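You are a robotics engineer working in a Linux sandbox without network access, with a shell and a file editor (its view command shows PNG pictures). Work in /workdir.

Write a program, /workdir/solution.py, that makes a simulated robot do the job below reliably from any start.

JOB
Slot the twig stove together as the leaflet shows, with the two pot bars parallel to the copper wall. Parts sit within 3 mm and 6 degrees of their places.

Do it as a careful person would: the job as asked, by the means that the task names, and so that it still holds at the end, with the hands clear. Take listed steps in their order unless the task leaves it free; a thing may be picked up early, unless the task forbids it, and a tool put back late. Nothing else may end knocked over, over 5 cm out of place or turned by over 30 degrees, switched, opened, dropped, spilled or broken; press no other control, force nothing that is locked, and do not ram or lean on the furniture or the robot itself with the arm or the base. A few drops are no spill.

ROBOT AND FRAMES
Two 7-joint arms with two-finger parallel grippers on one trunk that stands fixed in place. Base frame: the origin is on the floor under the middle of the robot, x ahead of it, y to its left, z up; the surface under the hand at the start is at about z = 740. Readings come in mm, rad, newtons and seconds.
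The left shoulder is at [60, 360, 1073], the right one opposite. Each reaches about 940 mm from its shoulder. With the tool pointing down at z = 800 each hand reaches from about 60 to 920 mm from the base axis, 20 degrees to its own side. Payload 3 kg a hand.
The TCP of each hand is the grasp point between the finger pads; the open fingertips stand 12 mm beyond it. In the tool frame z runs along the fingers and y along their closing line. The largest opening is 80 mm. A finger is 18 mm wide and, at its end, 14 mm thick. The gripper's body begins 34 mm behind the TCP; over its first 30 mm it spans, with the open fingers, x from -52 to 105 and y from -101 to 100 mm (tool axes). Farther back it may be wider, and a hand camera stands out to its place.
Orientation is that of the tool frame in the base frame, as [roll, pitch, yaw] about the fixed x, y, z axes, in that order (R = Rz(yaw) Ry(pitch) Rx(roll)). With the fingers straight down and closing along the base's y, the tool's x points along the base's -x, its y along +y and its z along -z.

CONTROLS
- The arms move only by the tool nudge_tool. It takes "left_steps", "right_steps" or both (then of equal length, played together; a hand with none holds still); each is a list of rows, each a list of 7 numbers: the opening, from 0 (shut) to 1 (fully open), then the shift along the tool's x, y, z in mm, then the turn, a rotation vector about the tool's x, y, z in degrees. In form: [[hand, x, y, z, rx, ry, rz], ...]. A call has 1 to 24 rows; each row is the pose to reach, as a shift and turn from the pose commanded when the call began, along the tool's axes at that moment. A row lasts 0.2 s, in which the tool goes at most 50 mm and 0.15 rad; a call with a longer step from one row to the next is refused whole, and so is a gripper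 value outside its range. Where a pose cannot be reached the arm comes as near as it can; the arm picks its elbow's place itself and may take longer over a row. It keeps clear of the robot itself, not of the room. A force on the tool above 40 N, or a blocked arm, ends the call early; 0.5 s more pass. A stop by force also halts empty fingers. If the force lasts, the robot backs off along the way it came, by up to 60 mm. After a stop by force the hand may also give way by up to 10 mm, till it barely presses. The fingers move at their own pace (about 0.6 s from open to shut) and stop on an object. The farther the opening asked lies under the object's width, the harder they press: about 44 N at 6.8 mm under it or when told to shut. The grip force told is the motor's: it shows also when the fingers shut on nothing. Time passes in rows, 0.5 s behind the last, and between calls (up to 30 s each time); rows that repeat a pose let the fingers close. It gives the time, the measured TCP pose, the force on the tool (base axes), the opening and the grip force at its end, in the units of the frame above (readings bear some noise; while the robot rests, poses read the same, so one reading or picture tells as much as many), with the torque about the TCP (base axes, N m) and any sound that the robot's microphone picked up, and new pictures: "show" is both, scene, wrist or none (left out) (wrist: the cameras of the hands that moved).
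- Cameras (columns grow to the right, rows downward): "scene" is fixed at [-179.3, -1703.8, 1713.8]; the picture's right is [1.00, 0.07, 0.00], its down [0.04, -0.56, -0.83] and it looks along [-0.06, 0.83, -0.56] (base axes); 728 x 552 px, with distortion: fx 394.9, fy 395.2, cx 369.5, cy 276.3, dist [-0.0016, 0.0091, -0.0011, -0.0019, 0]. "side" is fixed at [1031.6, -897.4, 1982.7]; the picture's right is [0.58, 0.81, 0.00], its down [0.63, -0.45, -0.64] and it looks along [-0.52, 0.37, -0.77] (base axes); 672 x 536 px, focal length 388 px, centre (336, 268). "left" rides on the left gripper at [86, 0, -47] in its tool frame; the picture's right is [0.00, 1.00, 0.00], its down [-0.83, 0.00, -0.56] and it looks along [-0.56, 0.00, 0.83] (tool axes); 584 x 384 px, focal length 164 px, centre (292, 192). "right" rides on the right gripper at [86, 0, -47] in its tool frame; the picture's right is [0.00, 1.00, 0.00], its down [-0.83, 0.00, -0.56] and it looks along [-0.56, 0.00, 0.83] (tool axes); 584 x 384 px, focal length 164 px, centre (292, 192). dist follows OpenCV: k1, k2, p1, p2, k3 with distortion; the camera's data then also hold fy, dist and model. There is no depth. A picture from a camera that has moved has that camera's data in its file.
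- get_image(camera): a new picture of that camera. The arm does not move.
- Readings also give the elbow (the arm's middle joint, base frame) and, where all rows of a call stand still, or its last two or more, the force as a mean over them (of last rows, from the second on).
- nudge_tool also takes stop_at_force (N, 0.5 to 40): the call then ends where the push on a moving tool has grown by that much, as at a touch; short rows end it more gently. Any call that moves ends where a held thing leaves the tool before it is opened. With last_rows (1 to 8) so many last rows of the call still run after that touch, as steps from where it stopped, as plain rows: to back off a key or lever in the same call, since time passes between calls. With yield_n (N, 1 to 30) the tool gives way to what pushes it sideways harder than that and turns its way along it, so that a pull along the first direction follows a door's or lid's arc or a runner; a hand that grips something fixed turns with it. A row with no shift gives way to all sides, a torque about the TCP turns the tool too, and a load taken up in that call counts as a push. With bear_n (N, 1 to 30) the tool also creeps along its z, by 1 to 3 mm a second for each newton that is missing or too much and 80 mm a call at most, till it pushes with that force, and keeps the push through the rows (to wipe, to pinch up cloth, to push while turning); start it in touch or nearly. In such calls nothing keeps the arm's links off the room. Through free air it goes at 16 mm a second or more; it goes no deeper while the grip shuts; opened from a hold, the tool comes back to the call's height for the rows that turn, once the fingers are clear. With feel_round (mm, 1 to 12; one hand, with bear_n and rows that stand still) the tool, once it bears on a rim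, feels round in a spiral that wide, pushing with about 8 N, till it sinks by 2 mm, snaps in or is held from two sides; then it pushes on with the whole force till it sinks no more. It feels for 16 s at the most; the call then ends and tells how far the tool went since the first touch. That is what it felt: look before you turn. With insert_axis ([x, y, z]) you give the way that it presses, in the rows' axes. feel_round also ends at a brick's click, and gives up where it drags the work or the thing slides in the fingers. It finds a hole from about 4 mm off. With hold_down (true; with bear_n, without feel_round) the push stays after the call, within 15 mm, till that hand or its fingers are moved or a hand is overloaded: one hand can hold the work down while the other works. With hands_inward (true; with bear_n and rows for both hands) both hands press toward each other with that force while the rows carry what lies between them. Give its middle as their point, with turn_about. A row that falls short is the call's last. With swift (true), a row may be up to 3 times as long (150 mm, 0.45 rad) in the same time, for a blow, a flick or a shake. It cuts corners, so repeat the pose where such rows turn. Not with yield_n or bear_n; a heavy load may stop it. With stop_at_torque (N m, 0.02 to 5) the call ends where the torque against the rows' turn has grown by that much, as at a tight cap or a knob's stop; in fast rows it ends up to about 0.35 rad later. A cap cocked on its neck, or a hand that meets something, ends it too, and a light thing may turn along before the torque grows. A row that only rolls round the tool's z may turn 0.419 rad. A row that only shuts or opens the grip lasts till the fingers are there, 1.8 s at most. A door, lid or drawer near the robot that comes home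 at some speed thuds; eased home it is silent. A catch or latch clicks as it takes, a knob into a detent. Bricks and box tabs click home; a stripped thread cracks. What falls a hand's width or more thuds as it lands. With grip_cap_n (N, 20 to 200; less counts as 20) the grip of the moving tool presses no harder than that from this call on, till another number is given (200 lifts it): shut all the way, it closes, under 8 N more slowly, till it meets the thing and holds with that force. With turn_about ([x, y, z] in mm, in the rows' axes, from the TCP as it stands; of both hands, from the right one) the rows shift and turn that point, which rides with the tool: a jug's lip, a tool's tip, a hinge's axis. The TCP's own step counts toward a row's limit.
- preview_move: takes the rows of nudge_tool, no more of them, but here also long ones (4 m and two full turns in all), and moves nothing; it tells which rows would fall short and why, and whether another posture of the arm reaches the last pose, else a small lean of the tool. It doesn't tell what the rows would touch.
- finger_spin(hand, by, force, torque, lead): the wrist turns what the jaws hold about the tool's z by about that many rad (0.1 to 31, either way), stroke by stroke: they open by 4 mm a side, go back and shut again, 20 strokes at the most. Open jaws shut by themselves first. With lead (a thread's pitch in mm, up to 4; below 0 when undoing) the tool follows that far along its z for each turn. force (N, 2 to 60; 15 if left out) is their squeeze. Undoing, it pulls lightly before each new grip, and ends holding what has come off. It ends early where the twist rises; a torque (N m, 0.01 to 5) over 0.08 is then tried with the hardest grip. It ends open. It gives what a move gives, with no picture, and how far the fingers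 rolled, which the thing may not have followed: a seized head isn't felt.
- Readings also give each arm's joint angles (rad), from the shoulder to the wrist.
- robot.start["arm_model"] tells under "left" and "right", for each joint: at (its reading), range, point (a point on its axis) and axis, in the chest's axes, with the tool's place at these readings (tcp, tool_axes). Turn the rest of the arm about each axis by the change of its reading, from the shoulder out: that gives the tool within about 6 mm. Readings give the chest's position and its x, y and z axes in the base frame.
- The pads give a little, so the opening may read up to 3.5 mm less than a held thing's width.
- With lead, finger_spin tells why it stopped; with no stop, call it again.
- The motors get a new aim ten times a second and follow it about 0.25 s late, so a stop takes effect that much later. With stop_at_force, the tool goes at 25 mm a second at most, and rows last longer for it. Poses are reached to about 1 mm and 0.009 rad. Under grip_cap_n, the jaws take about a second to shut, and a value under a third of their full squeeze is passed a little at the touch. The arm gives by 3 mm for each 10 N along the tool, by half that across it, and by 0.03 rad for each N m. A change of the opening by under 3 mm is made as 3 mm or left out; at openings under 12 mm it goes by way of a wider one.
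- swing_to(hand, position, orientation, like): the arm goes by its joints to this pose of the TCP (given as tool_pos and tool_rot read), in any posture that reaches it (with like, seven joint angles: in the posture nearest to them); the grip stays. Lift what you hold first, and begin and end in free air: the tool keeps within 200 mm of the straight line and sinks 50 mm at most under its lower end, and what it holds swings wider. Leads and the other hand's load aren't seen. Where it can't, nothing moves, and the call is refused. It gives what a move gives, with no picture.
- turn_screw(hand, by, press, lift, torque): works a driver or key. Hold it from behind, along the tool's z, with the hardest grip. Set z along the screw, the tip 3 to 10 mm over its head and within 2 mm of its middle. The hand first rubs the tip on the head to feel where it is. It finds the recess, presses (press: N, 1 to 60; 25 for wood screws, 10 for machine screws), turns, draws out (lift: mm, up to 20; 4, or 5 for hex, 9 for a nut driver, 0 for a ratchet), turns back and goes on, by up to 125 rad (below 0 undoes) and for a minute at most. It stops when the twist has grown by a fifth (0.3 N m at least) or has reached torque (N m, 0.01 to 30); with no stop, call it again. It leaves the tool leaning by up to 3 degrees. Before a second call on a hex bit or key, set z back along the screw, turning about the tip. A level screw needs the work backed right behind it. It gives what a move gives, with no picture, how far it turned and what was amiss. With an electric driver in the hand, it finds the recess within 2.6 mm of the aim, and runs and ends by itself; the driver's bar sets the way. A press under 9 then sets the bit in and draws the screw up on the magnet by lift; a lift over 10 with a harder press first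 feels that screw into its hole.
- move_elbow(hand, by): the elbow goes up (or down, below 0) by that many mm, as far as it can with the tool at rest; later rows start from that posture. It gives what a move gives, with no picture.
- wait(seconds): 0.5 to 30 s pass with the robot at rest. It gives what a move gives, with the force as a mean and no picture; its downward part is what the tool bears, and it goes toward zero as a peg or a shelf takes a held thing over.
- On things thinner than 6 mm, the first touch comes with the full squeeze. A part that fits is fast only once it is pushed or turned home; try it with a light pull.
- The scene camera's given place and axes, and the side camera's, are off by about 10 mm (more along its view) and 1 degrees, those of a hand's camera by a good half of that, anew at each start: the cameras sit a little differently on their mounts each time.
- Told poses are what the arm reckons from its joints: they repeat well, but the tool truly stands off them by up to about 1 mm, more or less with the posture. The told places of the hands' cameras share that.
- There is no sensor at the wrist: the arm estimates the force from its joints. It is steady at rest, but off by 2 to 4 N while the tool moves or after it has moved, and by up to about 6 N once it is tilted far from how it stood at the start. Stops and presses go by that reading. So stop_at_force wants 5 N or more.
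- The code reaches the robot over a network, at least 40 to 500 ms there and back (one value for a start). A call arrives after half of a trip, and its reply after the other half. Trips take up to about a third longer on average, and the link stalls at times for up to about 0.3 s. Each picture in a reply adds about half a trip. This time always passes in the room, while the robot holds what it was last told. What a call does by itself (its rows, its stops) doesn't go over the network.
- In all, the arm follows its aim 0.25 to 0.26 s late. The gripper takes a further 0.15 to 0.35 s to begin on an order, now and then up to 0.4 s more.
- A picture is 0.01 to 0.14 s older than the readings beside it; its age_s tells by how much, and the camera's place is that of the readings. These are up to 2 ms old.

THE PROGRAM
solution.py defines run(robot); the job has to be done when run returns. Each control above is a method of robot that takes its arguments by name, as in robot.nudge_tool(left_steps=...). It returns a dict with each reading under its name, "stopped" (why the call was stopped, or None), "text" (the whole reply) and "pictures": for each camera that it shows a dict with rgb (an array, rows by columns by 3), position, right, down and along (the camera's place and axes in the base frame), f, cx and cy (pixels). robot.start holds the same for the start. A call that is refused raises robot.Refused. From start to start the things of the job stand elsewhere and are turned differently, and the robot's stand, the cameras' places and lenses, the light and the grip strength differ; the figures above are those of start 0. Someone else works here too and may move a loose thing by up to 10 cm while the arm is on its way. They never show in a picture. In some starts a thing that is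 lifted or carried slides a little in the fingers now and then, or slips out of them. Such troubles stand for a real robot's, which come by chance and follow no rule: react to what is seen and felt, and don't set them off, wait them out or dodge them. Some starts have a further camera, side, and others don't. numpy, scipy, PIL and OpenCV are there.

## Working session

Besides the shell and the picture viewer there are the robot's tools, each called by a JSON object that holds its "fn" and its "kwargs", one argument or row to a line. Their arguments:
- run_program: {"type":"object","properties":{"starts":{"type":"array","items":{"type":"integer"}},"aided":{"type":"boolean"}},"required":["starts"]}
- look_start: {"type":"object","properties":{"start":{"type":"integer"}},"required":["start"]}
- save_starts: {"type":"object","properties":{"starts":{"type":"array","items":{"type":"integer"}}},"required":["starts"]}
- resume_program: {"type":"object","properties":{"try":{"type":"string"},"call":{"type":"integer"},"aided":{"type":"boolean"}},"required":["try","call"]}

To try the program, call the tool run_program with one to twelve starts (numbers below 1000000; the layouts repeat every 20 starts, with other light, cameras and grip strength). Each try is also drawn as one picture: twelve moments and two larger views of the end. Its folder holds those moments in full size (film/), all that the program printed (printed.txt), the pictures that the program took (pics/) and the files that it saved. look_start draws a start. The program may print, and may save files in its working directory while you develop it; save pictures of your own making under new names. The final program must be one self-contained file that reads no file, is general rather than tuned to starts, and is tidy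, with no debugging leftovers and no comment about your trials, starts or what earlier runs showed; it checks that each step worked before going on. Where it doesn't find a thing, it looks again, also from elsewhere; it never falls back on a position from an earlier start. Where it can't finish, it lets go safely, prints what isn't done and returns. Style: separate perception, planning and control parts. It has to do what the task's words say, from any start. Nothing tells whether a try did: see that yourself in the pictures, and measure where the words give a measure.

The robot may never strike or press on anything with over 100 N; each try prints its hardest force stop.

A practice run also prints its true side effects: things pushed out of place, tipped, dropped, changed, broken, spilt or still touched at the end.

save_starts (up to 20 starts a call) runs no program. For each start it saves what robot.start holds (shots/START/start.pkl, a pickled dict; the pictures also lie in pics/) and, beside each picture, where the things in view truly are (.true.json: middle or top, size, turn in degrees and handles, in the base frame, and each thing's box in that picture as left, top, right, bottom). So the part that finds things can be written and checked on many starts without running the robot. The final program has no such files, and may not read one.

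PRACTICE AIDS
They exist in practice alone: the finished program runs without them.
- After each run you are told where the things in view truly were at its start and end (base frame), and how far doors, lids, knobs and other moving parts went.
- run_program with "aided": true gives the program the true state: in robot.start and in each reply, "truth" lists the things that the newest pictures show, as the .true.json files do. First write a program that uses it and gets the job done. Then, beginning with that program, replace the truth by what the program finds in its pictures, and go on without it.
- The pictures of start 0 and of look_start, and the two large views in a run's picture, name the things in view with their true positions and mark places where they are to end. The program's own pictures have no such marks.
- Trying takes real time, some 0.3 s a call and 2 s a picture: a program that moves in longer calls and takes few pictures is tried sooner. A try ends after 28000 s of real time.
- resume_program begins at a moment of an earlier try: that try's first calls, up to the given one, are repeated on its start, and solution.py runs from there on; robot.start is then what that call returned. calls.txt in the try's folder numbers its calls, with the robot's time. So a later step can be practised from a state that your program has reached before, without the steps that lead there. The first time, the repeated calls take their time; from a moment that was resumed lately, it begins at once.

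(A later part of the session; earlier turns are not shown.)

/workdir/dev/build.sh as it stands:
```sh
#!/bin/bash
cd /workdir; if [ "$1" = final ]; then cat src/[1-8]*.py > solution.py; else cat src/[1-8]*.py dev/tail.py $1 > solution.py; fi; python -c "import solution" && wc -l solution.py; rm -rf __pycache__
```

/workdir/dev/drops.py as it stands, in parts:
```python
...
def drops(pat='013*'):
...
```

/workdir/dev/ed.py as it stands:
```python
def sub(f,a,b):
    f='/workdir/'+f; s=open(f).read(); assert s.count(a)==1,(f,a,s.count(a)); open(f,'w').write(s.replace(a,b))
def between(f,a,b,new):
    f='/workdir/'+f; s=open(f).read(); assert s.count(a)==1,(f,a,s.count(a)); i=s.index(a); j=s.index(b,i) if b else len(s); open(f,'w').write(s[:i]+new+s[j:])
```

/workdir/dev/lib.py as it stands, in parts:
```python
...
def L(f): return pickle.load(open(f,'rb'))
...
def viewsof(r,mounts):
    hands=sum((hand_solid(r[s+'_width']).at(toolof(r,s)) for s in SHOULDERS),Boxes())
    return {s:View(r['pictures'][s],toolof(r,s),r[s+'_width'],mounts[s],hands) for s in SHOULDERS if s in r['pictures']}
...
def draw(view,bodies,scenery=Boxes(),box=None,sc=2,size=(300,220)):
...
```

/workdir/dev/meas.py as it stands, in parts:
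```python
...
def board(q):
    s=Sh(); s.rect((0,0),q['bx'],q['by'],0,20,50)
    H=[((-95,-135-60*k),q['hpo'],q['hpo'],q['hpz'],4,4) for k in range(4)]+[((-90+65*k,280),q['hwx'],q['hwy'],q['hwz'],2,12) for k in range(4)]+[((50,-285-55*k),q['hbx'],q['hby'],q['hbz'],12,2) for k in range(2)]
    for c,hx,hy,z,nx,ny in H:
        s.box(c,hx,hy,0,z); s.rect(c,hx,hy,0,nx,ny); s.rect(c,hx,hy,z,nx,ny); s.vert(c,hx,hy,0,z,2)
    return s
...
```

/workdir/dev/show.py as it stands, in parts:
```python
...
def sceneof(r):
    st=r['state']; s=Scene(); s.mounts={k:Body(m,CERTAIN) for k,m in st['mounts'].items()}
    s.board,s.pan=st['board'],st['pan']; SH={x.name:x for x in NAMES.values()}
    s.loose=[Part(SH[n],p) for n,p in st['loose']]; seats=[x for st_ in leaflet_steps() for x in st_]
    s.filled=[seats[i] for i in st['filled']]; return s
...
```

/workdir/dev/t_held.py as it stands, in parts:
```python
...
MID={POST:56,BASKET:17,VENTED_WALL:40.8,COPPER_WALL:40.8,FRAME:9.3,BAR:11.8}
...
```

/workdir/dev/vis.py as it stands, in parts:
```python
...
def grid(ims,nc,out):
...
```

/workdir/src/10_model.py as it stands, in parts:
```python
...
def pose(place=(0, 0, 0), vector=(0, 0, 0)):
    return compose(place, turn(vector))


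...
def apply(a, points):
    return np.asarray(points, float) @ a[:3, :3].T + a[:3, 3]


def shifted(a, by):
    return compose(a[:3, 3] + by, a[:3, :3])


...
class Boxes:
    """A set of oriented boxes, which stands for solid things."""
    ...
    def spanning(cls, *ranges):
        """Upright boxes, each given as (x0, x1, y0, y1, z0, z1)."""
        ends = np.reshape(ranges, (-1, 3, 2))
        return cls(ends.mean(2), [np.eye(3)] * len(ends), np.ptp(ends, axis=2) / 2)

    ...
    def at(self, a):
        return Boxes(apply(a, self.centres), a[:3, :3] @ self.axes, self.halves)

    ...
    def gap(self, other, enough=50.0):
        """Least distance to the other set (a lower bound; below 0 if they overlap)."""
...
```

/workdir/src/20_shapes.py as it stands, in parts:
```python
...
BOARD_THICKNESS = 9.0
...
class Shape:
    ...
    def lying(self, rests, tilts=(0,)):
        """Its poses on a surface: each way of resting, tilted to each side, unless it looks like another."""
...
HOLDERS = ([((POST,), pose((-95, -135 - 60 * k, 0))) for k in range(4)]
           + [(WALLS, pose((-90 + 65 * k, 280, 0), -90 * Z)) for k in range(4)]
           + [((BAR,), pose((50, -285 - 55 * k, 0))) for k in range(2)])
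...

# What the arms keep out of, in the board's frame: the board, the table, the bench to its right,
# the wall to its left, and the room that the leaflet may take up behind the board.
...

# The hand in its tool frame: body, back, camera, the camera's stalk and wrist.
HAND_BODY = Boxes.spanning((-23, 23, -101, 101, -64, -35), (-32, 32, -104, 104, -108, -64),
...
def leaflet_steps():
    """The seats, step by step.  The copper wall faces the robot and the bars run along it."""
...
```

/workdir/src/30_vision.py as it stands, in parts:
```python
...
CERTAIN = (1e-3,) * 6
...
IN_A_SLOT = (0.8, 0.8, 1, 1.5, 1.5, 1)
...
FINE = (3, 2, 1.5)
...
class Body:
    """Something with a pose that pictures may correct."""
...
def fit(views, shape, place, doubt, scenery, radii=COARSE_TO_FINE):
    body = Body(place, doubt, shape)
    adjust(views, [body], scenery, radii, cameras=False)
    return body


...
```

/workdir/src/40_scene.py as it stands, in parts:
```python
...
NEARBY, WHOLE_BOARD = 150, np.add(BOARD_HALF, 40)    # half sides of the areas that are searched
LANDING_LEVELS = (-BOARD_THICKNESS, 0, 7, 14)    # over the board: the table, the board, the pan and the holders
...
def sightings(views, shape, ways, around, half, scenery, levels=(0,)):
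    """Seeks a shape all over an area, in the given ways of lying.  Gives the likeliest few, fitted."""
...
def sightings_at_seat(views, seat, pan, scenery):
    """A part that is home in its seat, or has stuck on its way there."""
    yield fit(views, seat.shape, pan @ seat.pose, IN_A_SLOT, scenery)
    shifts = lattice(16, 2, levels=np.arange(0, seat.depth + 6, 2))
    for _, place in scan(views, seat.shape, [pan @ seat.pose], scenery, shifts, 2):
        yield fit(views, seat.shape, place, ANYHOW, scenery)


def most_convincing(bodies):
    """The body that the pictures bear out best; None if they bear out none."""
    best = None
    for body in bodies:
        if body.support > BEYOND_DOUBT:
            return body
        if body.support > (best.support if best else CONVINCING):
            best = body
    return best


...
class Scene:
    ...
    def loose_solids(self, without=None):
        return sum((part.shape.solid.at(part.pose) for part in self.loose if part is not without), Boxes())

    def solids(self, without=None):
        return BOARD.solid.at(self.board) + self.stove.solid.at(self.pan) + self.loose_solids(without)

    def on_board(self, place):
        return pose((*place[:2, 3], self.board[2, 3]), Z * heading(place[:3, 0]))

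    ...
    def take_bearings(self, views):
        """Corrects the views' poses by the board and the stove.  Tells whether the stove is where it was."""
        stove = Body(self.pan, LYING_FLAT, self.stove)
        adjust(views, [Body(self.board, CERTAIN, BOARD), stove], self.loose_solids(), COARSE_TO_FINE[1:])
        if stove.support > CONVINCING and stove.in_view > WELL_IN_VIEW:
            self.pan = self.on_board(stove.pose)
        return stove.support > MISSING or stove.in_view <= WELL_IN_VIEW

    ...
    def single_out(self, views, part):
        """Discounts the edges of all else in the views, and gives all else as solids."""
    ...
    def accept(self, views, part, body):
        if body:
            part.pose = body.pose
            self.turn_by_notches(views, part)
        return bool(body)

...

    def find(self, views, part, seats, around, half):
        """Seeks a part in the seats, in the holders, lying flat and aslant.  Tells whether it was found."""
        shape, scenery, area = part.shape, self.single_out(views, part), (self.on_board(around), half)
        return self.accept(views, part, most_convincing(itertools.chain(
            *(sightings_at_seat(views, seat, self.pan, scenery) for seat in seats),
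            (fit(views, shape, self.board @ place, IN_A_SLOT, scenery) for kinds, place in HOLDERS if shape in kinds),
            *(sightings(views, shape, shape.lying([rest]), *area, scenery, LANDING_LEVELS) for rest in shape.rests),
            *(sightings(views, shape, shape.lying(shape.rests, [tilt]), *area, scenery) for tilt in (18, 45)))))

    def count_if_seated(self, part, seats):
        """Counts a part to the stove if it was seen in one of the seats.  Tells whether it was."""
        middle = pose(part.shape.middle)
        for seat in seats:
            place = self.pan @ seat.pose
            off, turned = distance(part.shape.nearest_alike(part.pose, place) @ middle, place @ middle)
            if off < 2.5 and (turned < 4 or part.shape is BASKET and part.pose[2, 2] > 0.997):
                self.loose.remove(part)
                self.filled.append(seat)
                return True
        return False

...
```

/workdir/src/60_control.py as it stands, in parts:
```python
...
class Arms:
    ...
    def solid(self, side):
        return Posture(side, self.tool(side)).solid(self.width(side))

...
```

```bash
cd /workdir && cat src/70_job.py dev/tail.py dev/t_find.py dev/exp5.py
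```

```text
# =============================================================================
# The job
# =============================================================================

SPARE_TRIES = 8                        # for each of the leaflet's steps
TOUCH, PUSH, SNAG = 7.0, 13.0, 20.0    # newtons


class Job:
    def __init__(self, robot):
        self.arms = Arms(robot)
        self.scene = Scene()
        self.planner = Planner(self.scene)
        self.steps = leaflet_steps()
        self.seats = [seat for step in self.steps for seat in step]
        self.carried = None    # the transfer whose part is in the fingers
        self.in_hand = None    # that part's pose in the tool's frame
        self.astray = None     # a part that has to be seen again before the work goes on

    # ---- moving

    def load_of(self, side):
        return self.carried if self.carried and self.carried.side == side else None

    def move(self, side, path):
        if not self.load_of(side):
            self.arms.raise_elbow(side)
        self.arms.follow({side: path})

    def path_to(self, side, goal):
        return self.planner.route(side, self.arms.tool(side), goal, self.load_of(side))

    def withdraw(self, side, back=0):
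        self.move(side, self.path_to(side, self.planner.rest_pose(side, back)))

    def travel(self, side, goal):
        """Takes a hand, with what it carries, to a pose; the other arm makes way if it has to."""
        path, other = self.path_to(side, goal), OTHER[side]
        for back in (0, 120):
            if not passes(side, path, self.arms.solid(other)):
                self.withdraw(other, back)
        if not passes(side, path, self.arms.solid(other)):
            raise Setback("the arms are in each other's way")
        self.move(side, path)

    def post_lookout(self, transfer):
        """Puts the free hand where its camera will see the part over its seat from the side."""
        other = OTHER[transfer.side]
        lookout = self.planner.lookout(transfer, self.arms.tool(other), self.arms.solid(transfer.side))
        if lookout is not None:
            self.travel(other, lookout)

    # ---- looking

    def take_views(self, sides=SIDES):
        hands = sum((hand_solid(self.arms.width(side)).at(self.arms.tool(side)) for side in SIDES), Boxes())
        return [View(self.arms.picture(side), self.arms.tool(side), self.arms.width(side), self.scene.mounts[side],
                     hands) for side in sides]

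    def look(self, side):
        """A view from this hand and one from the other, their poses corrected by the board and the stove."""
        if self.carried:
            self.carried.part.pose = self.arms.tool(self.carried.side) @ self.in_hand
        views = self.take_views((side, OTHER[side]))
        if not self.scene.take_bearings(views):
            self.scene.find_stove(self.look_round(self.scene.pan))
            raise Setback("the stove is not seen where it was")
        return views

    def look_round(self, place):
        """Views of a place on the board from several sides."""
        spot = self.scene.on_board(place)[:3, 3]
        side = min((side for side in SIDES if not self.load_of(side)),
                   key=lambda side: np.linalg.norm(SHOULDERS[side] - spot))
        self.withdraw(OTHER[side])
        views = []
        for stop in self.planner.round_tour(side, spot):
            self.travel(side, stop)
            views += self.take_views([side])
            self.scene.take_bearings(views[-1:])
        return views

    def survey(self):
        for lap in range(4):
            self.scene.mounts = Scene().mounts
            views = self.take_views()
            for view in views:
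                spot_mount(view)
            self.scene.board = spot_board(views)
            for goals in zip(*(self.planner.survey_poses(side, lap) for side in SIDES)):
                self.arms.follow({side: leg(side, self.arms.tool(side), goal, FREE_PACE)
                                  for side, goal in zip(SIDES, goals)})
                views += self.take_views()
            if self.scene.board is not None and self.scene.survey(views):
                return
        raise Setback("the kit was not found")

    def seek(self, part, seats):
        """Looks for a part, first round where it was and then all over the board."""
        views = self.look_round(part.pose)
        if not self.scene.find(views, part, seats, part.pose, NEARBY):
            for s in SIGNS:
                views += self.look_round(self.scene.board @ pose(s * 200 * Y))
            if not self.scene.find(views, part, seats, self.scene.board, WHOLE_BOARD):
                raise Setback(f"a {part.shape.name} is nowhere to be seen")

    # ---- gripping

    def take_hold(self, side, grip, tool, play):
        self.arms.openings[side] = grip.opening(play)
        self.arms.step_to(side, shifted(tool, Z * (LOOK_HEIGHT - 5)))
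        if self.arms.feel_to(side, tool, TOUCH + 2) and distance(self.arms.tool(side), tool)[0] > 2.5:
            raise Setback("the fingers met something on their way down")
        self.arms.set_opening(side, 0)
        if not self.arms.holds(side, grip.width):
            raise Setback("the fingers missed their grip")

    def let_go(self, side):
        """Opens the fingers a little, draws them up, and opens them wide."""
        if self.load_of(side):
            self.astray, self.carried = self.carried.part, None
            self.astray.pose = self.arms.tool(side) @ self.in_hand
        if self.arms.openings[side] == 0:
            self.arms.set_opening(side, min(FULL_OPENING, max(13, self.arms.width(side) + 2 * RELEASE_PLAY)))
        self.arms.step_to(side, drawn_in(side, shifted(self.arms.tool(side), Z * LOOK_HEIGHT)))
        self.arms.openings[side] = FULL_OPENING
        self.arms.step_to(side, drawn_in(side, shifted(self.arms.tool(side), Z * 20)))

    def free_empty_hands(self):
        for side in SIDES:
            holding = self.load_of(side) and self.arms.holds(side, self.carried.grip.width)
            if self.arms.openings[side] < FULL_OPENING and not holding:
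                self.let_go(side)

    # ---- one part

    def pick_up(self, transfer):
        side, part = transfer.side, transfer.part
        self.travel(side, self.planner.viewpoint(transfer))
        self.post_lookout(transfer)
        views = self.look(side)
        self.astray = part
        if not self.scene.confirm(views, part):
            raise Setback(f"the {part.shape.name} is not seen where it was")
        transfer.source = part.shape.nearest_alike(part.pose, transfer.source)
        tool = views[0].as_told(transfer.grasp)
        self.take_hold(side, transfer.grip, tool, PICK_PLAY + np.linalg.norm(transfer.lean))
        along_pads = as_six(inverse(self.arms.tool(side)) @ tool) * (1, 0, 1, 0, 1, 0)
        self.carried, self.in_hand, self.astray = transfer, as_pose(along_pads) @ inverse(transfer.grip.pose), None
        if self.arms.feel_to(side, shifted(self.arms.tool(side), Z * 18), SNAG):
            self.let_go(side)
            raise Setback(f"the {part.shape.name} is caught")

    def aim(self, transfer, knocked):
        """Measures the held part against the stove.  Gives the tool's pose at which it would be seated."""
        if not self.arms.holds(transfer.side, transfer.grip.width):
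            raise Setback(f"the {transfer.part.shape.name} slipped out")
        views = self.look(transfer.side)
        tool = views[0].tool.pose
        transfer.part.pose = tool @ self.in_hand
        self.scene.measure_held(views, transfer.part, tool, knocked)
        self.in_hand = inverse(tool) @ transfer.part.pose
        return views[0].as_told(self.scene.pan @ transfer.target @ inverse(self.in_hand))

    def line_up(self, transfer, knocked):
        """Brings the held part over its seat's mouth, measuring again after a large correction."""
        side = transfer.side
        for height in (16, 12, 8):
            seated = self.aim(transfer, knocked)
            goal = shifted(seated, Z * (transfer.seat.depth + height))
            miss = np.hypot(*((goal - self.arms.tool(side)) @ self.in_hand[:, 3])[:2])
            if miss > 12:
                self.travel(side, goal)
            else:
                self.arms.feel_to(side, goal, TOUCH)
            if miss < 2:
                break
        return seated

    def put_in(self, transfer):
        """Lowers the held part into its seat; where it catches, lifts it and tries a little to one side."""
        side, seat = transfer.side, transfer.seat
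        self.travel(side, self.planner.hover_pose(transfer))
        for attempt, aside in enumerate((0, 0, 2, -2)):
            seated = self.line_up(transfer, attempt > 0)
            seated = shifted(seated, aside * square_to(seated[:3, 0], Z))
            self.arms.feel_to(side, shifted(seated, Z * (seat.depth + 3)), TOUCH)
            for force in (TOUCH, PUSH):
                self.arms.feel_to(side, shifted(seated, -Z * force / 2), force)
                short = self.arms.tool(side)[2, 3] - seated[2, 3]
                if short > seat.depth - 1.5 or short < 1.5:
                    break
            if short < seat.guided or self.arms.tool(side)[2, 3] - self.aim(transfer, True)[2, 3] < seat.guided:
                return
            lift = max(8, seat.depth + HOVER_HEIGHT - short)
            self.arms.feel_to(side, shifted(self.arms.tool(side), Z * lift), SNAG)
        self.put_back(transfer)
        raise Setback(f"the {transfer.part.shape.name} does not go in")

    def put_back(self, transfer):
        """Sets the held part down where it came from."""
        tool = transfer.grasp @ inverse(self.in_hand @ transfer.grip.pose)
        self.travel(transfer.side, shifted(tool, Z * 25))
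        self.arms.feel_to(transfer.side, shifted(tool, -Z * 3), TOUCH)
        self.let_go(transfer.side)

    def check(self, transfer, earlier):
        """Makes sure that the part sits in its seat, and that those in the earlier seats still do."""
        part = transfer.part
        part.pose = self.scene.pan @ transfer.target
        views = self.look(transfer.side)
        if not (self.scene.confirm(views, part) and self.scene.count_if_seated(part, [transfer.seat])):
            raise Setback(f"the {part.shape.name} is not seen in its place")
        self.astray = self.scene.dislodged(views, earlier)

    # ---- the whole stove

    def draw_stove_nearer(self):
        """Slides the pan toward the robot if the hands could not reach its far side."""
        nearer = self.planner.shortfall(self.scene.open_among(self.seats))
        for side, grip, tool in self.planner.stove_grips(nearer)[:1] if nearer else ():
            on_pan = inverse(self.scene.pan) @ tool
            self.travel(side, shifted(tool, Z * LOOK_HEIGHT))
            self.take_hold(side, grip, self.look(side)[0].as_told(self.scene.pan @ on_pan), RELEASE_PLAY)
            start = self.arms.tool(side)
            self.arms.feel_to(side, shifted(start, -X * nearer), SNAG)
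            self.scene.pan = self.scene.on_board(self.arms.tool(side) @ inverse(start) @ self.scene.pan)
            self.let_go(side)
            self.look(side)

    def advance(self, step):
        """Fills one more seat of a step, going on from wherever a setback has left things."""
        seats = self.scene.open_among(step)
        self.free_empty_hands()
        if self.astray:
            self.seek(self.astray, seats)
            found, self.astray = self.astray, None
            if self.scene.count_if_seated(found, seats):
                return
        if self.carried:
            self.post_lookout(self.carried)
        else:
            if seats == step and step[0].shape is POST:
                self.draw_stove_nearer()
            transfer = self.planner.next_transfer(seats)
            if not transfer:
                raise Setback(f"no hand can bring a {step[0].shape.name} to its place")
            self.pick_up(transfer)
        transfer = self.carried
        self.put_in(transfer)
        self.let_go(transfer.side)
        self.check(transfer, [seat for seat in step if seat not in seats])

    def carry_out(self, step):
        for _ in range(len(step) + SPARE_TRIES):
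            try:
                self.advance(step)
            except Setback as setback:
                print(f"Setback: {setback}")
            if not self.scene.open_among(step):
                return
        raise Setback(f"a {step[0].shape.name} could not be put in")

    def assemble(self):
        self.survey()
        for step in self.steps:
            self.carry_out(step)
        self.scene.dislodged(self.look_round(self.scene.pan), self.seats)

    def clear_hands(self):
        with suppress(Setback):
            self.free_empty_hands()
            if self.carried:
                self.put_back(self.carried)
        for side in SIDES if self.scene.pan is not None else ():
            with suppress(Setback):
                if self.load_of(side):
                    self.arms.feel_to(side, shifted(self.arms.tool(side), -Z * 220), TOUCH)
                    self.let_go(side)
                self.withdraw(side)


def run(robot):
    job = Job(robot)
    try:
        job.assemble()
    except Setback as setback:
        print(f"Giving up: {setback}")
    job.clear_hands()
    missing = [seat.shape.name for seat in job.scene.open_among(job.seats)]
    print(f"Not done; not in place: {', '.join(missing)}" if missing else "The stove is assembled.")


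# ---------------------------------------------------------------- development tail
import pickle, time, traceback, functools
np.set_printoptions(precision=2, suppress=True, linewidth=220)
_L = {'job': None, 'n': 0, 'f': None}
def _log(*a):
    if _L['f'] is None: _L['f'] = open('log.txt', 'a')
    print('%6.1f' % _L['job'].arms.readings['time_s'], *a, file=_L['f'], flush=True)
def _wrap(owner, name, after=None, before=None):
    orig = globals()[name] if owner is None else getattr(owner, name)
    @functools.wraps(orig)
    def f(*a, **k):
        pre = before(*a, **k) if before else None
        t = time.process_time()
        try: r = orig(*a, **k)
        except Setback as e:
            if not getattr(e, 'told', 0): e.told = 1; _log('SETBACK in', name, e)
            raise
        t = time.process_time() - t
        if t > 3: _log('   slow', name, round(t, 1))
        if after: after(r, pre, *a, **k)
        return r
    if owner is None: globals()[name] = f
    else: setattr(owner, name, f)
def _state(j):
    s = j.scene
    return dict(mounts={k: m.pose for k, m in s.mounts.items()}, board=s.board, pan=s.pan, loose=[(p.shape.name, p.pose) for p in s.loose],
                filled=[j.seats.index(x) for x in s.filled], openings=dict(j.arms.openings), in_hand=j.in_hand,
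                astray=j.astray and s.loose.index(j.astray), carried=j.carried and (j.carried.side, s.loose.index(j.carried.part), j.carried.grip.pose))
_pics = {}
_truth = {}
def _picture(s, side):
    r = s.robot.get_image(camera=side); _pics[side] = r['pictures'][side]; _truth[side] = r.get('truth'); return _pics[side]
Arms.picture = _picture
def _views(r, p, j, *a):
    _L['n'] += 1; pickle.dump(dict(j.arms.readings, pictures=dict(_pics), truths=dict(_truth), state=_state(j)), open('v%03d.pkl' % _L['n'], 'wb')); _log('views', _L['n']); _pics.clear(); _truth.clear()
_wrap(Job, 'take_views', _views)
def _adj(r, p, views, bodies, scenery, radii, cameras=True):
    _log('    fit', ' | '.join('%s %.2f/%d %s' % (b.shape.name, b.support, b.in_view, as_six(inverse(b.prior) @ b.pose) if b.doubt[0] > .01 else '') for b in bodies),
         *(['tools'] + ['%.1f/%.2f' % distance(v.tool.pose, v.tool.prior) for v in views] if cameras else []))
_wrap(None, 'adjust', _adj)
_wrap(None, 'notch_evidence', lambda r, *a: _log('    notch', round(r)))
_wrap(Scene, 'find', lambda r, p, s, v, part, *a: _log('FIND', part.shape.name, r, as_six(part.pose)))
_wrap(None, 'redness', lambda r, *a: _log('    redness %.2f' % r))
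_wrap(Scene, 'dislodged', lambda r, *a: r and _log('DISLODGED', r.shape.name, as_six(r.pose)))
def _send(r, p, s, paths, **o):
    for side, path in paths.items():
        R = s.readings
        _log('  mv', side[0], len(path), o.get('stop_at_force', ''), 'TOUCH' if r else '', np.array(R[side + '_tool_pos']), 'err', s.tool(side)[:3, 3] - path[-1][:3, 3], '%.1f' % distance(s.tool(side), path[-1])[1],
             'w', R[side + '_width'], 'F', R[side + '_contact_force'], 'j', np.array(R[side + '_joint angles']), 'ey', round(R[side + '_elbow'][1]))
_wrap(Arms, 'send', _send)
_wrap(Arms, 'follow')
_wrap(Arms, 'raise_elbow', lambda r, p, s, side: p != s.readings[side + '_joint angles'][2] and _log('  elbow', side, p, s.readings[side + '_joint angles'][2]), lambda s, side: s.readings[side + '_joint angles'][2])
_wrap(Planner, 'transfer', lambda r, p, s, seat, parts, pan: pan is s.scene.pan and _log('PLAN', seat.shape.name, r and (r.side, r.grip.cost, as_six(r.source), r.lean)))
_wrap(Planner, 'shortfall', lambda r, *a: _log('SHORTFALL', r))
_wrap(Scene, 'count_if_seated', lambda r, p, s, part, seats: _log('SEATED', r, part.shape.name, as_six(inverse(s.pan @ seats[0].pose) @ part.shape.nearest_alike(part.pose, s.pan @ seats[0].pose))))
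_wrap(Job, 'survey', lambda r, p, j: _log('SURVEY', as_six(j.scene.board), as_six(j.scene.pan), *[as_six(inverse(CAMERA_MOUNT) @ m.pose) for m in j.scene.mounts.values()]))
for _n in ('pick_up', 'put_in', 'advance', 'seek', 'check', 'post_lookout', 'put_back', 'withdraw'): _wrap(Job, _n)
_wrap(Job, '__init__', lambda r, p, j, robot: _L.update(job=j))
_wrap(Job, 'aim', lambda r, p, j, t, k: _log('INHAND', t.part.shape.name, as_six(j.in_hand @ t.grip.pose), 'w', j.arms.width(t.side)))
import sys; sys.path.insert(0,'/workdir/dev')
import lib
from t_held import *
from multiprocessing import Pool
def one(a):
    d,ns,k,t=a; rs=[L(d+f'/v{n:03d}.pkl') for n in ns]; s=sceneof(rs[-1]); part=s.loose[rs[-1]['state']['astray']]
    V=[v for r in rs for v in viewsof(r,s.mounts).values()]
    for v in V: s.take_bearings([v])
    seen=[]; mc=lib.most_convincing
    lib.most_convincing=lambda bs: mc(seen.append(b) or b for b in bs)
    seats=[x for st in leaflet_steps() for x in st if x.shape is part.shape][:1]
    t0=time.process_time(); ok=s.find(V,part,seats,part.pose,NEARBY); t0=time.process_time()-t0; lib.most_convincing=mc
    err=lambda p: np.linalg.norm(apply(p,[0,0,MID[part.shape]])-t['centre'])
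    good=max([(b.support,b.in_view) for b in seen if err(b.pose)<4],default=(0,0)); bad=max([(b.support,b.in_view,err(b.pose)) for b in seen if err(b.pose)>=4],default=(0,0,0))
    tilt=np.degrees(np.arccos(part.pose[2,2]))
    flag=not ok or err(part.pose)>3 or t['tilt']>5 or good[0]-bad[0]<.15
    return flag and f"{d[14:]}:{ns[0]} {part.shape.name} tilt {t['tilt']}/{tilt:.0f} {ok} err {err(part.pose):.1f} good {np.array(good)} bad {np.array(bad)} t {t0:.0f}"
if __name__=='__main__':
    for l in Pool(2).imap(one,[x for x in L('/workdir/tmp/drops.pkl') if len(sys.argv)<2 or sys.argv[1] in x[3]['name']]):
        if l: print(' '.join(l.split()))


def _drop(job, t, k):
    side = t.side; A = job.arms
    path = job.path_to(side, job.planner.hover_pose(t))[:k + 2]
    origin = inverse(A.tool(side)); A.pressing.clear()
    rows = [[(min(80, t.grip.width + 5) if i >= len(path) - 2 else 0) / 80, *as_six(origin @ p).tolist()] for i, p in enumerate(path)]
    A.call(A.robot.nudge_tool, **{side + '_steps': rows})
    _log('DROP', t.part.shape.name, k, (A.tool(side) @ job.in_hand)[:3, 3])

def _assemble(job):
    job.survey()
    rng = np.random.default_rng(int(abs(job.arms.robot.start['left_tool_pos'][0] * 1000)))
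    S = job.scene
    high = Boxes.highest
    Boxes.highest = lambda b: max(high(b), 871) if len(b.centres) > 60 else high(b)
    done = []
    for seat in job.seats:
        try:
            t = job.planner.transfer(seat, [p for p in S.parts_for(seat) if p not in done], S.pan)
            done.append(t.part)
            job.post_lookout = lambda t: None
            job.pick_up(t)
            _drop(job, t, rng.integers(2, 11))
            job.let_go(t.side)
            views = job.look_round(t.part.pose)
            if not S.find(views, t.part, [seat], t.part.pose, NEARBY): S.loose.remove(t.part)
            job.astray = None
        except Exception as e:
            _log('EXC', repr(e))
            job.free_empty_hands(); job.astray = None
Job.assemble = _assemble
```

```bash
cd /workdir && cat dev/lib.py dev/drops.py; cat dev/ed.py; head -30 dev/t_held.py; dev/build.sh; time OMP_NUM_THREADS=1 python dev/t_find.py
```

```text
import glob,pickle,time,json,sys,os
for _f in sorted(glob.glob('/workdir/src/[1-8]*.py')): exec(compile(open(_f).read(),_f,'exec'))
np.set_printoptions(precision=2,suppress=True,linewidth=200)
from vis import grid
NAMES={'black fire basket':BASKET,'grooved corner post':POST,'vented stove wall':VENTED_WALL,'copper feed wall':COPPER_WALL,'black top frame':FRAME,'pot bar':BAR,'square ash pan':PAN,'twig stove board':BOARD}
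def L(f): return pickle.load(open(f,'rb'))
def toolof(r,s): return compose(r[s+'_tool_pos'],Rotation.from_euler('xyz',r[s+'_tool_rot']).as_matrix())
def viewsof(r,mounts):
    hands=sum((hand_solid(r[s+'_width']).at(toolof(r,s)) for s in SHOULDERS),Boxes())
    return {s:View(r['pictures'][s],toolof(r,s),r[s+'_width'],mounts[s],hands) for s in SHOULDERS if s in r['pictures']}
def truthof(k):
    T={}
    for f in glob.glob(f'/workdir/shots/{k}/pics/*.true.json'):
        t=json.load(open(f)); t=t if isinstance(t,list) else t['things']
        for x in t: T[x['name'],tuple(x['centre'])]=x
    return list(T.values())
def draw(view,bodies,scenery=Boxes(),box=None,sc=2,size=(300,220)):
    sol=sum((b.solid for b in bodies),scenery)
    if box is None: box=(0,0,584,384)
    elif len(box)==3:
        c=np.clip(view.project(np.array(box))[0]-np.array(size)/2,0,np.array([584,384])-size).astype(int); box=(*c,*(c+size))
    im=cv2.resize((255*(np.clip(view.image[box[1]:box[3],box[0]:box[2],::-1],0,255)/255)**.65).astype('u1'),None,fx=sc,fy=sc,interpolation=cv2.INTER_CUBIC)
    for b in bodies:
        t=view.trace(b.shape,b.pose,sol)
        o,s=view.seek_edges(t,1.5)
        for u,ok,ol in zip(t.pixels,(s>0)&(abs(o)<1),t.outline):
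            x,y=np.round((u-box[:2]+.5)*sc-.5).astype(int)
            cv2.circle(im,(int(x),int(y)),1,((0,255,0) if ok else (0,0,255)) if ol else ((255,200,0) if ok else (255,0,255)),-1)
    return im
# the drop cases of the exp5 runs: (dir, view numbers, shape, row, truth)
import sys,re; sys.path.insert(0,'/workdir/dev')
from t_held import *
def drops(pat='013*'):
    out=[]
    for d in sorted(glob.glob('/workdir/runs/'+pat)):
        ns=None
        for l in open(d+'/log.txt'):
            if 'DROP' in l: ns=[]; k=int(re.search(r' (\d+) \[',l)[1])
            elif 'left the tool' in l: ns=[]; k=-1
            elif ' views ' in l and ns is not None: ns.append(int(l.split()[-1]))
            elif 'FIND' in l and ns:
                rs=[L(d+f'/v{n:03d}.pkl') for n in ns]; s=sceneof(rs[-1]); part=s.loose[rs[-1]['state']['astray']]
                before=[t for n in range(1,ns[0]) for x in L(d+f'/v{n:03d}.pkl')['truths'].values() for t in x or [] if t['name']==INV[part.shape]]
                T=[t for r in rs for x in r['truths'].values() for t in x or [] if t['name']==INV[part.shape]]
                new=[t for t in T if all(np.linalg.norm(np.subtract(t['centre'],b['centre']))>6 for b in before)]
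                t=min(new or T,key=lambda t:np.linalg.norm(t['centre'][:2]-part.pose[:2,3]))
                out.append((d,ns,k,t)); ns=None
    return out
if __name__=='__main__':
    D=drops('01[23]*'); pickle.dump(D,open('/workdir/tmp/drops.pkl','wb'))
    for n in sorted({x[3]['name'] for x in D}):
        print(n,[(k,t['tilt'],int(t['centre'][2])) for d,ns,k,t in sorted(D,key=lambda x:x[2]) if t['name']==n])
def sub(f,a,b):
    f='/workdir/'+f; s=open(f).read(); assert s.count(a)==1,(f,a,s.count(a)); open(f,'w').write(s.replace(a,b))
def between(f,a,b,new):
    f='/workdir/'+f; s=open(f).read(); assert s.count(a)==1,(f,a,s.count(a)); i=s.index(a); j=s.index(b,i) if b else len(s); open(f,'w').write(s[:i]+new+s[j:])
import sys; sys.path.insert(0,'/workdir/dev')
from show import *
MID={POST:56,BASKET:17,VENTED_WALL:40.8,COPPER_WALL:40.8,FRAME:9.3,BAR:11.8}
INV={v:k for k,v in NAMES.items()}
def cases(pat):
    for d in sorted(glob.glob(f'/workdir/runs/{pat}')):
        for f in sorted(glob.glob(d+'/v*.pkl')):
            r=L(f)
            if r['state']['carried']: yield f,r
def true_of(r,shape,near):
    T=[t for s in r['truths'].values() for t in (s or []) if t['name']==INV[shape]]
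    return min(T,key=lambda t:np.linalg.norm(t['centre']-near)) if T else None
if __name__=='__main__':
  n=0;prev=None
  for f,r in cases(sys.argv[1]):
    side,i,grip=r['state']['carried']; s=sceneof(r); part=s.loose[i]; tool=toolof(r,side)
    nom=apply(tool@inverse(grip),[0,0,MID[part.shape]]); t=true_of(r,part.shape,nom)
    first=np.allclose(r['state']['in_hand'],inverse(grip)); n+=first
    d=t['centre']-nom
    if np.linalg.norm(d-(0 if first else prev))>2: print(f[18:],'FIRST' if first else '     ',part.shape.name,d,'tilt',t['tilt'],'tooltilt',round(np.degrees(np.arccos(-tool[2,2]))))
    prev=d
  print(n,'carries')
1708 solution.py
012_start21:33 copper wall tilt 90/85 True err 2.6 good [ 0.78 250.17] bad [ 0.6 196.22 230.12] t 6
012_start38:35 top frame tilt 13/13 True err 1.3 good [ 0.89 266.49] bad [ 0.43 95.23 312.17] t 11
013_start12:11 corner post tilt 90/90 True err 1.1 good [ 0.83 113.37] bad [ 0.73 107.95 9.78] t 5
013_start12:15 corner post tilt 0/107 True err 55.8 good [ 0.67 107.79] bad [ 0.67 123.93 55.78] t 18
013_start12:23 corner post tilt 0/0 True err 0.7 good [ 0.67 119.98] bad [ 0.58 122.56 5.35] t 18
013_start12:27 vented wall tilt 90/90 True err 1.2 good [ 0.88 183.53] bad [ 0.52 266.99 149.58] t 5
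013_start12:35 vented wall tilt 86/4 True err 79.7 good [0 0] bad [ 0.8 57.77 79.73] t 1
013_start12:39 copper wall tilt 89/90 True err 76.2 good [0 0] bad [ 0.79 270.59 76.23] t 6
013_start12:43 top frame tilt 16/16 True err 0.5 good [ 0.85 257.83] bad [ 0.23 236.2 157.88] t 4
013_start12:47 pot bar tilt 0/1 True err 9.1 good [ 0.71 139.1 ] bad [ 0.76 160.39 9.07] t 3
013_start12:51 pot bar tilt 0/1 True err 1.0 good [ 0.75 173.86] bad [ 0.73 60.97 56.12] t 3
013_start14:12 corner post tilt 75/97 True err 46.1 good [0 0] bad [ 0.62 103.68 46.12] t 20
013_start14:16 corner post tilt 90/89 True err 3.3 good [ 0.72 115.45] bad [ 0.72 112.83 4.11] t 19
013_start14:28 vented wall tilt 46/88 True err 97.9 good [0 0] bad [ 0.51 114.66 97.9 ] t 16
013_start14:36 copper wall tilt 110/0 True err 233.7 good [0 0] bad [ 0.76 32. 233.66] t 0
013_start14:40 top frame tilt 9/9 True err 0.8 good [ 0.92 363.66] bad [ 0.32 171.35 205.76] t 4
013_start14:44 pot bar tilt 97/4 True err 33.5 good [0 0] bad [ 0.8 105.53 33.47] t 3
013_start6:11 corner post tilt 0/1 True err 1.1 good [ 0.51 116.23] bad [ 0.46 122.07 7.94] t 19
013_start6:15 corner post tilt 90/91 True err 1.0 good [ 0.79 119.8 ] bad [ 0.34 150.85 61.65] t 6
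013_start6:35 vented wall tilt 85/85 True err 0.5 good [ 0.92 186. ] bad [ 0.59 67.86 98.49] t 4
013_start6:39 copper wall tilt 1/1 True err 129.6 good [0 0] bad [ 0.86 70.44 129.61] t 0
013_start6:43 top frame tilt 20/47 True err 116.9 good [0 0] bad [ 0.64 181.91 116.87] t 17
013_start6:47 pot bar tilt 0/3 True err 20.1 good [0 0] bad [ 0.82 125.07 20.15] t 3
013_start6:51 pot bar tilt 90/7 True err 85.9 good [0 0] bad [ 0.83 82.36 85.89] t 3
013_start9:11 corner post tilt 0/0 True err 0.2 good [ 0.68 117.03] bad [ 0.55 191.61 116.35] t 17
013_start9:15 corner post tilt 0/0 True err 0.3 good [ 0.71 113.31] bad [ 0.56 99.15 90.8 ] t 17
013_start9:23 corner post tilt 0/2 True err 6.8 good [ 0.47 107.42] bad [ 0.73 109.82 6.79] t 18
013_start9:35 copper wall tilt 3/3 True err 130.4 good [0 0] bad [ 0.85 47.92 130.43] t 0
013_start9:39 top frame tilt 21/21 True err 0.2 good [ 0.89 323.17] bad [ 0.18 290.06 145.79] t 12
013_start9:43 pot bar tilt 0/64 True err 161.1 good [ 0.69 134.19] bad [ 0.78 142.47 161.1 ] t 7
013_start9:47 pot bar tilt 0/2 True err 3.3 good [ 0.79 132.7 ] bad [ 0.24 61.92 329.36] t 0
real	2m58.909s
user	5m25.706s
sys	0m2.373s
```

```bash
cd /workdir && cat > /tmp/e.py <<'EOF'
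import sys; sys.path.insert(0,'/workdir/dev')
from ed import *
between('src/20_shapes.py','# What the arms keep out of','# The hand in its tool frame','''# In the board's frame: the board and the table; the bench to their right, the wall to their left,
# and the room that the leaflet may take up behind the board.
GROUND = Boxes.spanning((-150, 150, -380, 380, -40, 0), (-215, 400, -570, 570, -60, -BOARD_THICKNESS))
SURROUNDINGS = (GROUND + Boxes.spanning((-400, 600, -900, -560, -700, 150), (-1200, 600, 555, 900, -700, 900))
                + Boxes.spanning((0, 200, -360, 360, 0, 310)).at(pose((165, 0, -BOARD_THICKNESS), 25 * Y)))

''')
sub('src/40_scene.py','''def most_convincing(bodies):''','''def settled(views, body, scenery, ground):
    """The body, let down or lifted till it rests on something, and fitted there."""
    place = body.pose
    for _ in range(4):
        place = shifted(place, -Z * body.shape.solid.at(place).gap(scenery + ground))
    return fit(views, body.shape, place, IN_A_SLOT, scenery, FINE)


def most_convincing(bodies):''')
between('src/40_scene.py','    def find(self, views','    def count_if_seated','''    def free_holders(self, part):
        places = [self.board @ place for kinds, place in HOLDERS if part.shape in kinds]
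        return [place for place in places if part.shape.solid.at(place).gap(self.loose_solids(part)) > 2]

    def find(self, views, part, seats, around, half):
        """Seeks a part in the seats, in the holders, lying flat and aslant.  Tells whether it was found."""
        shape, scenery, area = part.shape, self.single_out(views, part), (self.on_board(around), half)
        fallen = itertools.chain(
            *(sightings(views, shape, shape.lying([rest]), *area, scenery, LANDING_LEVELS) for rest in shape.rests),
            *(sightings(views, shape, shape.lying(shape.rests, [tilt]), *area, scenery) for tilt in (18, 45)))
        return self.accept(views, part, most_convincing(itertools.chain(
            *(sightings_at_seat(views, seat, self.pan, scenery) for seat in seats),
            (fit(views, shape, place, IN_A_SLOT, scenery) for place in self.free_holders(part)),
            (settled(views, body, scenery, GROUND.at(self.board)) for body in fallen))))

''')
EOF
python /tmp/e.py; time OMP_NUM_THREADS=1 python dev/t_find.py
```

```text
012_start21:33 copper wall tilt 90/85 True err 2.6 good [ 0.77 253.97] bad [ 0.45 147.52 219.93] t 6
012_start38:35 top frame tilt 13/13 True err 1.3 good [ 0.89 268.41] bad [ 0.43 95.23 312.17] t 9
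013_start12:11 corner post tilt 90/90 True err 1.0 good [ 0.82 106.86] bad [ 0.73 108.6 9.78] t 6
013_start12:15 corner post tilt 0/0 True err 0.5 good [ 0.67 107.79] bad [ 0.54 113.78 50.49] t 15
013_start12:23 corner post tilt 0/0 True err 0.8 good [ 0.66 119.98] bad [ 0.51 82.96 52.56] t 15
013_start12:27 vented wall tilt 90/90 True err 1.2 good [ 0.87 183.57] bad [ 0.51 273.08 149.18] t 4
013_start12:35 vented wall tilt 86/95 True err 0.5 good [ 0.84 147.04] bad [ 0.65 66.18 83.27] t 4
013_start12:39 copper wall tilt 89/90 True err 76.2 good [0 0] bad [ 0.79 269.58 76.24] t 6
013_start12:43 top frame tilt 16/16 True err 0.5 good [ 0.85 257.84] bad [ 0.23 236.2 157.88] t 4
013_start12:47 pot bar tilt 0/37 True err 178.7 good [ 0.73 125. ] bad [ 0.75 154.11 178.68] t 3
013_start12:51 pot bar tilt 0/9 True err 5.2 good [ 0.73 173.93] bad [ 0.87 149.51 5.25] t 15
013_start14:12 corner post tilt 75/50 True err 29.5 good [0 0] bad [ 0.56 252.68 29.49] t 17
013_start14:16 corner post tilt 90/89 True err 9.9 good [ 0.68 116.32] bad [ 0.73 119.3 9.9 ] t 15
013_start14:28 vented wall tilt 46/2 False err 160.5 good [0 0] bad [ 0.46 127.27 97.29] t 16
013_start14:36 copper wall tilt 110/86 True err 135.0 good [0 0] bad [ 0.75 163.3 135.01] t 21
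013_start14:40 top frame tilt 9/9 True err 0.8 good [ 0.92 363.71] bad [ 0.32 171.35 205.76] t 4
013_start14:44 pot bar tilt 97/92 True err 1.6 good [ 0.78 221.71] bad [ 0.55 151.31 154.61] t 7
013_start6:11 corner post tilt 0/16 True err 12.8 good [ 0.53 117.67] bad [ 0.54 128.16 12.81] t 19
013_start6:15 corner post tilt 90/91 True err 1.0 good [ 0.82 116.75] bad [ 0.62 139.41 4.9 ] t 6
013_start6:35 vented wall tilt 85/85 True err 0.4 good [ 0.9 187.83] bad [ 0.53 273.83 140.31] t 4
013_start6:43 top frame tilt 20/0 False err 126.9 good [0 0] bad [ 0.42 251.89 118.93] t 17
013_start6:47 pot bar tilt 0/67 True err 148.5 good [ 0.72 183.04] bad [ 0.74 138.06 148.51] t 25
013_start6:51 pot bar tilt 90/53 True err 137.5 good [ 0.57 258.22] bad [ 0.68 121.08 137.51] t 21
013_start9:23 corner post tilt 0/0 True err 4.7 good [0 0] bad [ 0.72 107.19 4.74] t 17
013_start9:39 top frame tilt 21/21 True err 0.2 good [ 0.89 323.18] bad [ 0.18 290.06 145.79] t 7
013_start9:43 pot bar tilt 0/61 True err 150.8 good [ 0.68 133.14] bad [ 0.77 142.88 150.77] t 14
013_start9:47 pot bar tilt 0/2 True err 3.3 good [ 0.79 132.7 ] bad [ 0.24 61.92 329.36] t 0
real	3m28.588s
user	6m43.307s
sys	0m2.224s
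```

```bash
cd /workdir && cat > dev/t_find2.py <<'EOF'
import sys; sys.path.insert(0,'/workdir/dev')
import lib
from t_held import *
from multiprocessing import Pool
def one(a):
    d,ns,k,t=a; rs=[L(d+f'/v{n:03d}.pkl') for n in ns]; s=sceneof(rs[-1]); part=s.loose[rs[-1]['state']['astray']]
    V=[v for r in rs for v in viewsof(r,s.mounts).values()]
    for v in V: s.take_bearings([v])
    seats=[x for st in leaflet_steps() for x in st if x.shape is part.shape][:1]
    sc=s.single_out(V,part)
    err=lambda p: np.linalg.norm(apply(p,[0,0,MID[part.shape]])-t['centre'])
    f=lambda b:'%.2f/%d%s'%(b.support,b.in_view,'*%.1f'%err(b.pose) if err(b.pose)<6 else '')
    return f"{d[14:]}:{ns[0]} {part.shape.name[:6]} {t['tilt']} S "+' '.join(f(b) for b in sightings_at_seat(V,seats[0],s.pan,sc))+' H '+' '.join(f(fit(V,part.shape,p,IN_A_SLOT,sc)) for p in s.free_holders(part))
if __name__=='__main__':
    for l in Pool(2).imap(one,L('/workdir/tmp/drops.pkl')): print(l)
EOF
OMP_NUM_THREADS=1 python dev/t_find2.py; cat dev/show.py dev/vis.py
```

```text
012_start21:33 copper 90 S 0.00/2 0.32/11 H 0.03/117 0.24/259 0.23/151 0.07/143
012_start38:35 top fr 13 S 0.23/83 0.43/95 H 
013_start12:7 fire b 0 S 0.25/28 0.14/62 H 
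013_start12:11 corner 90 S 0.20/94 0.22/96 H 0.14/126
013_start12:15 corner 0 S 0.16/57 0.17/78 H 0.67/107*0.5 0.23/108
013_start12:19 corner 0 S 0.17/93 0.24/91 H 0.71/103*1.1 0.24/133
013_start12:23 corner 0 S 0.20/47 0.26/66 H 0.26/65 0.24/113
013_start12:27 vented 90 S 0.23/53 0.39/96 H 0.21/120
013_start12:31 vented 2 S 0.24/100 0.27/93 H 0.25/138 0.77/145*0.9
013_start12:35 vented 86 S 0.26/143 0.30/162 H 0.28/163 0.10/98
013_start12:39 copper 89 S 0.30/5 0.11/2 H 0.07/106 0.18/154 0.17/163
013_start12:43 top fr 16 S 0.09/219 0.23/236 H 
013_start12:47 pot ba 0 S 0.08/85 0.09/78 H 0.71/139*0.9
013_start12:51 pot ba 0 S 0.08/60 0.13/51 H 0.73/173*0.7
013_start14:8 corner 0 S 0.04/106 0.15/159 H 0.76/144*0.5
013_start14:12 corner 75 S 0.05/65 0.23/101 H 0.05/110
013_start14:16 corner 90 S 0.02/65 0.06/67 H 0.16/120 0.15/157
013_start14:20 corner 0 S 0.13/51 0.31/56 H 0.18/156 0.11/108 0.78/124*2.1
013_start14:24 vented 3 S 0.48/7 0.00/0 H 0.81/115*1.0
013_start14:28 vented 46 S 0.33/124 0.39/183 H 0.14/94
013_start14:32 vented 0 S 0.27/58 0.43/81 H 0.88/127*0.6 0.13/87
013_start14:36 copper 110 S 0.15/51 0.37/51 H 0.40/257 0.16/130
013_start14:40 top fr 9 S 0.32/171 0.31/192 H 
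013_start14:44 pot ba 97 S 0.10/65 0.37/44 H 0.39/56
013_start14:48 pot ba 0 S 0.13/95 0.28/116 H 0.74/195*0.5
013_start6:7 fire b 0 S 0.21/48 0.35/75 H 
013_start6:11 corner 0 S 0.16/74 0.14/79 H 0.14/123
013_start6:15 corner 90 S 0.05/37 0.06/45 H 0.10/158 0.16/109
013_start6:19 corner 0 S 0.23/70 0.18/85 H 0.27/99 0.24/91 0.69/87*1.1
013_start6:23 corner 0 S 0.11/56 0.16/72 H 0.18/104 0.19/106 0.74/124*1.6
013_start6:27 vented 0 S 0.40/105 0.46/105 H 0.88/109*1.0
013_start6:31 vented 0 S 0.27/78 0.30/48 H 0.75/129*0.8
013_start6:35 vented 85 S 0.27/132 0.40/125 H 0.20/122
013_start6:39 copper 1 S 0.04/101 0.14/42 H 0.85/122*0.8
013_start6:43 top fr 20 S 0.13/327 0.18/336 H 
013_start6:47 pot ba 0 S 0.08/93 0.16/84 H 0.70/134
013_start6:51 pot ba 90 S 0.09/87 0.29/44 H 0.65/98
013_start9:7 fire b 0 S 0.09/28 0.58/59 H 
013_start9:11 corner 0 S 0.22/73 0.28/86 H 0.68/117*0.2
013_start9:15 corner 0 S 0.32/40 0.22/56 H 0.71/113*0.3
013_start9:19 corner 0 S 0.06/57 0.12/65 H 0.17/121
013_start9:23 corner 0 S 0.22/113 0.18/107 H 0.22/77 0.10/139
013_start9:27 vented 2 S 0.26/105 0.50/141 H 0.84/125*1.0
013_start9:31 vented 3 S 0.44/94 0.44/122 H 0.86/123*0.9
013_start9:35 copper 3 S 0.08/48 0.29/42 H 0.86/136*0.7
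013_start9:39 top fr 21 S 0.16/334 0.18/290 H 
013_start9:43 pot ba 0 S 0.23/59 0.28/61 H 0.68/134*3.3
013_start9:47 pot ba 0 S 0.18/59 0.24/61 H 0.79/132*3.3 0.73/137
# usage: show.py rundir n1 n2 ... : both hand pictures of those views, cropped around the stove
import sys; sys.path.insert(0,'/workdir/dev')
from lib import *
def sceneof(r):
    st=r['state']; s=Scene(); s.mounts={k:Body(m,CERTAIN) for k,m in st['mounts'].items()}
    s.board,s.pan=st['board'],st['pan']; SH={x.name:x for x in NAMES.values()}
    s.loose=[Part(SH[n],p) for n,p in st['loose']]; seats=[x for st_ in leaflet_steps() for x in st_]
    s.filled=[seats[i] for i in st['filled']]; return s
if __name__=='__main__':
    ims=[]
    for n in sys.argv[2:]:
        r=L(f'/workdir/runs/{sys.argv[1]}/v{int(n):03d}.pkl'); s=sceneof(r); V=viewsof(r,s.mounts)
        for k,v in V.items(): ims.append(draw(v,[],box=s.pan[:3,3]+80*Z,sc=3,size=(240,200)))
    grid(ims,'/workdir/tmp/show.png',2) if False else cv2.imwrite('/workdir/tmp/show.png',np.vstack([np.hstack(ims[i:i+2]) for i in range(0,len(ims),2)]))
import cv2,pickle,numpy as np,sys
def load(run,n):
    r=pickle.load(open(f'/workdir/runs/{run}/{n}.pkl','rb'))
    return list(r['pictures'].values())[0]
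def crop(run,n,box=None,s=2,g=0.7):
    im=load(run,n)['rgb'][:,:,::-1]
    if box: im=im[box[1]:box[3],box[0]:box[2]]
    im=(255*(im/255.)**g).astype(np.uint8)
    im=cv2.resize(im,None,fx=s,fy=s,interpolation=cv2.INTER_CUBIC)
    cv2.putText(im,n,(3,12),0,0.45,(0,255,255),1)
    return im
def grid(ims,nc,out):
    h=max(i.shape[0] for i in ims); w=max(i.shape[1] for i in ims)
    nr=(len(ims)+nc-1)//nc
    G=np.zeros((h*nr,w*nc,3),np.uint8)
    for k,i in enumerate(ims):
        if i.ndim==2: i=np.dstack([i]*3)
        G[k//nc*h:k//nc*h+i.shape[0],k%nc*w:k%nc*w+i.shape[1]]=i
    cv2.imwrite(out,G)
```

```bash
cd /workdir && cat > dev/showf.py <<'EOF'
# showf.py run:n ... : find overlay
import sys; sys.path.insert(0,'/workdir/dev')
from t_held import *
from multiprocessing import Pool
D={f'{d[14:]}:{ns[0]}':(d,ns,k,t) for d,ns,k,t in L('/workdir/tmp/drops.pkl')}
def one(a):
    d,ns,k,t=D[a]; rs=[L(d+f'/v{n:03d}.pkl') for n in ns]; s=sceneof(rs[-1]); part=s.loose[rs[-1]['state']['astray']]
    V=[v for r in rs for v in viewsof(r,s.mounts).values()]
    for v in V: s.take_bearings([v])
    s.find(V,part,[],part.pose,NEARBY)
    print(a,t['centre'],apply(part.pose,[0,0,MID[part.shape]]),part.pose[:3,2])
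    return [draw(v,[Body(part.pose,CERTAIN,part.shape)],s.solids(part),box=t['centre'],sc=3,size=(160,110)) for v in V[:3]]
if __name__=='__main__': grid(sum(Pool(2).map(one,sys.argv[1:]),[]),3,'/workdir/tmp/show.png')
EOF
OMP_NUM_THREADS=1 python dev/showf.py 013_start14:16 013_start12:11 013_start6:11 013_start9:23
```

```text
013_start12:11 [689.0, -121.0, 757.0] [ 688.54 -121.79  757.51] [ 0.32  0.95 -0.  ]
013_start6:11 [598.0, -75.0, 805.0] [594.48 -87.29 804.21] [-0.09 -0.26  0.96]
013_start14:16 [571.0, 60.0, 757.0] [570.78  50.14 757.87] [ 0.   -1.    0.01]
013_start9:23 [606.0, -235.0, 805.0] [ 609.12 -231.69  803.67] [0. 0. 1.]
```

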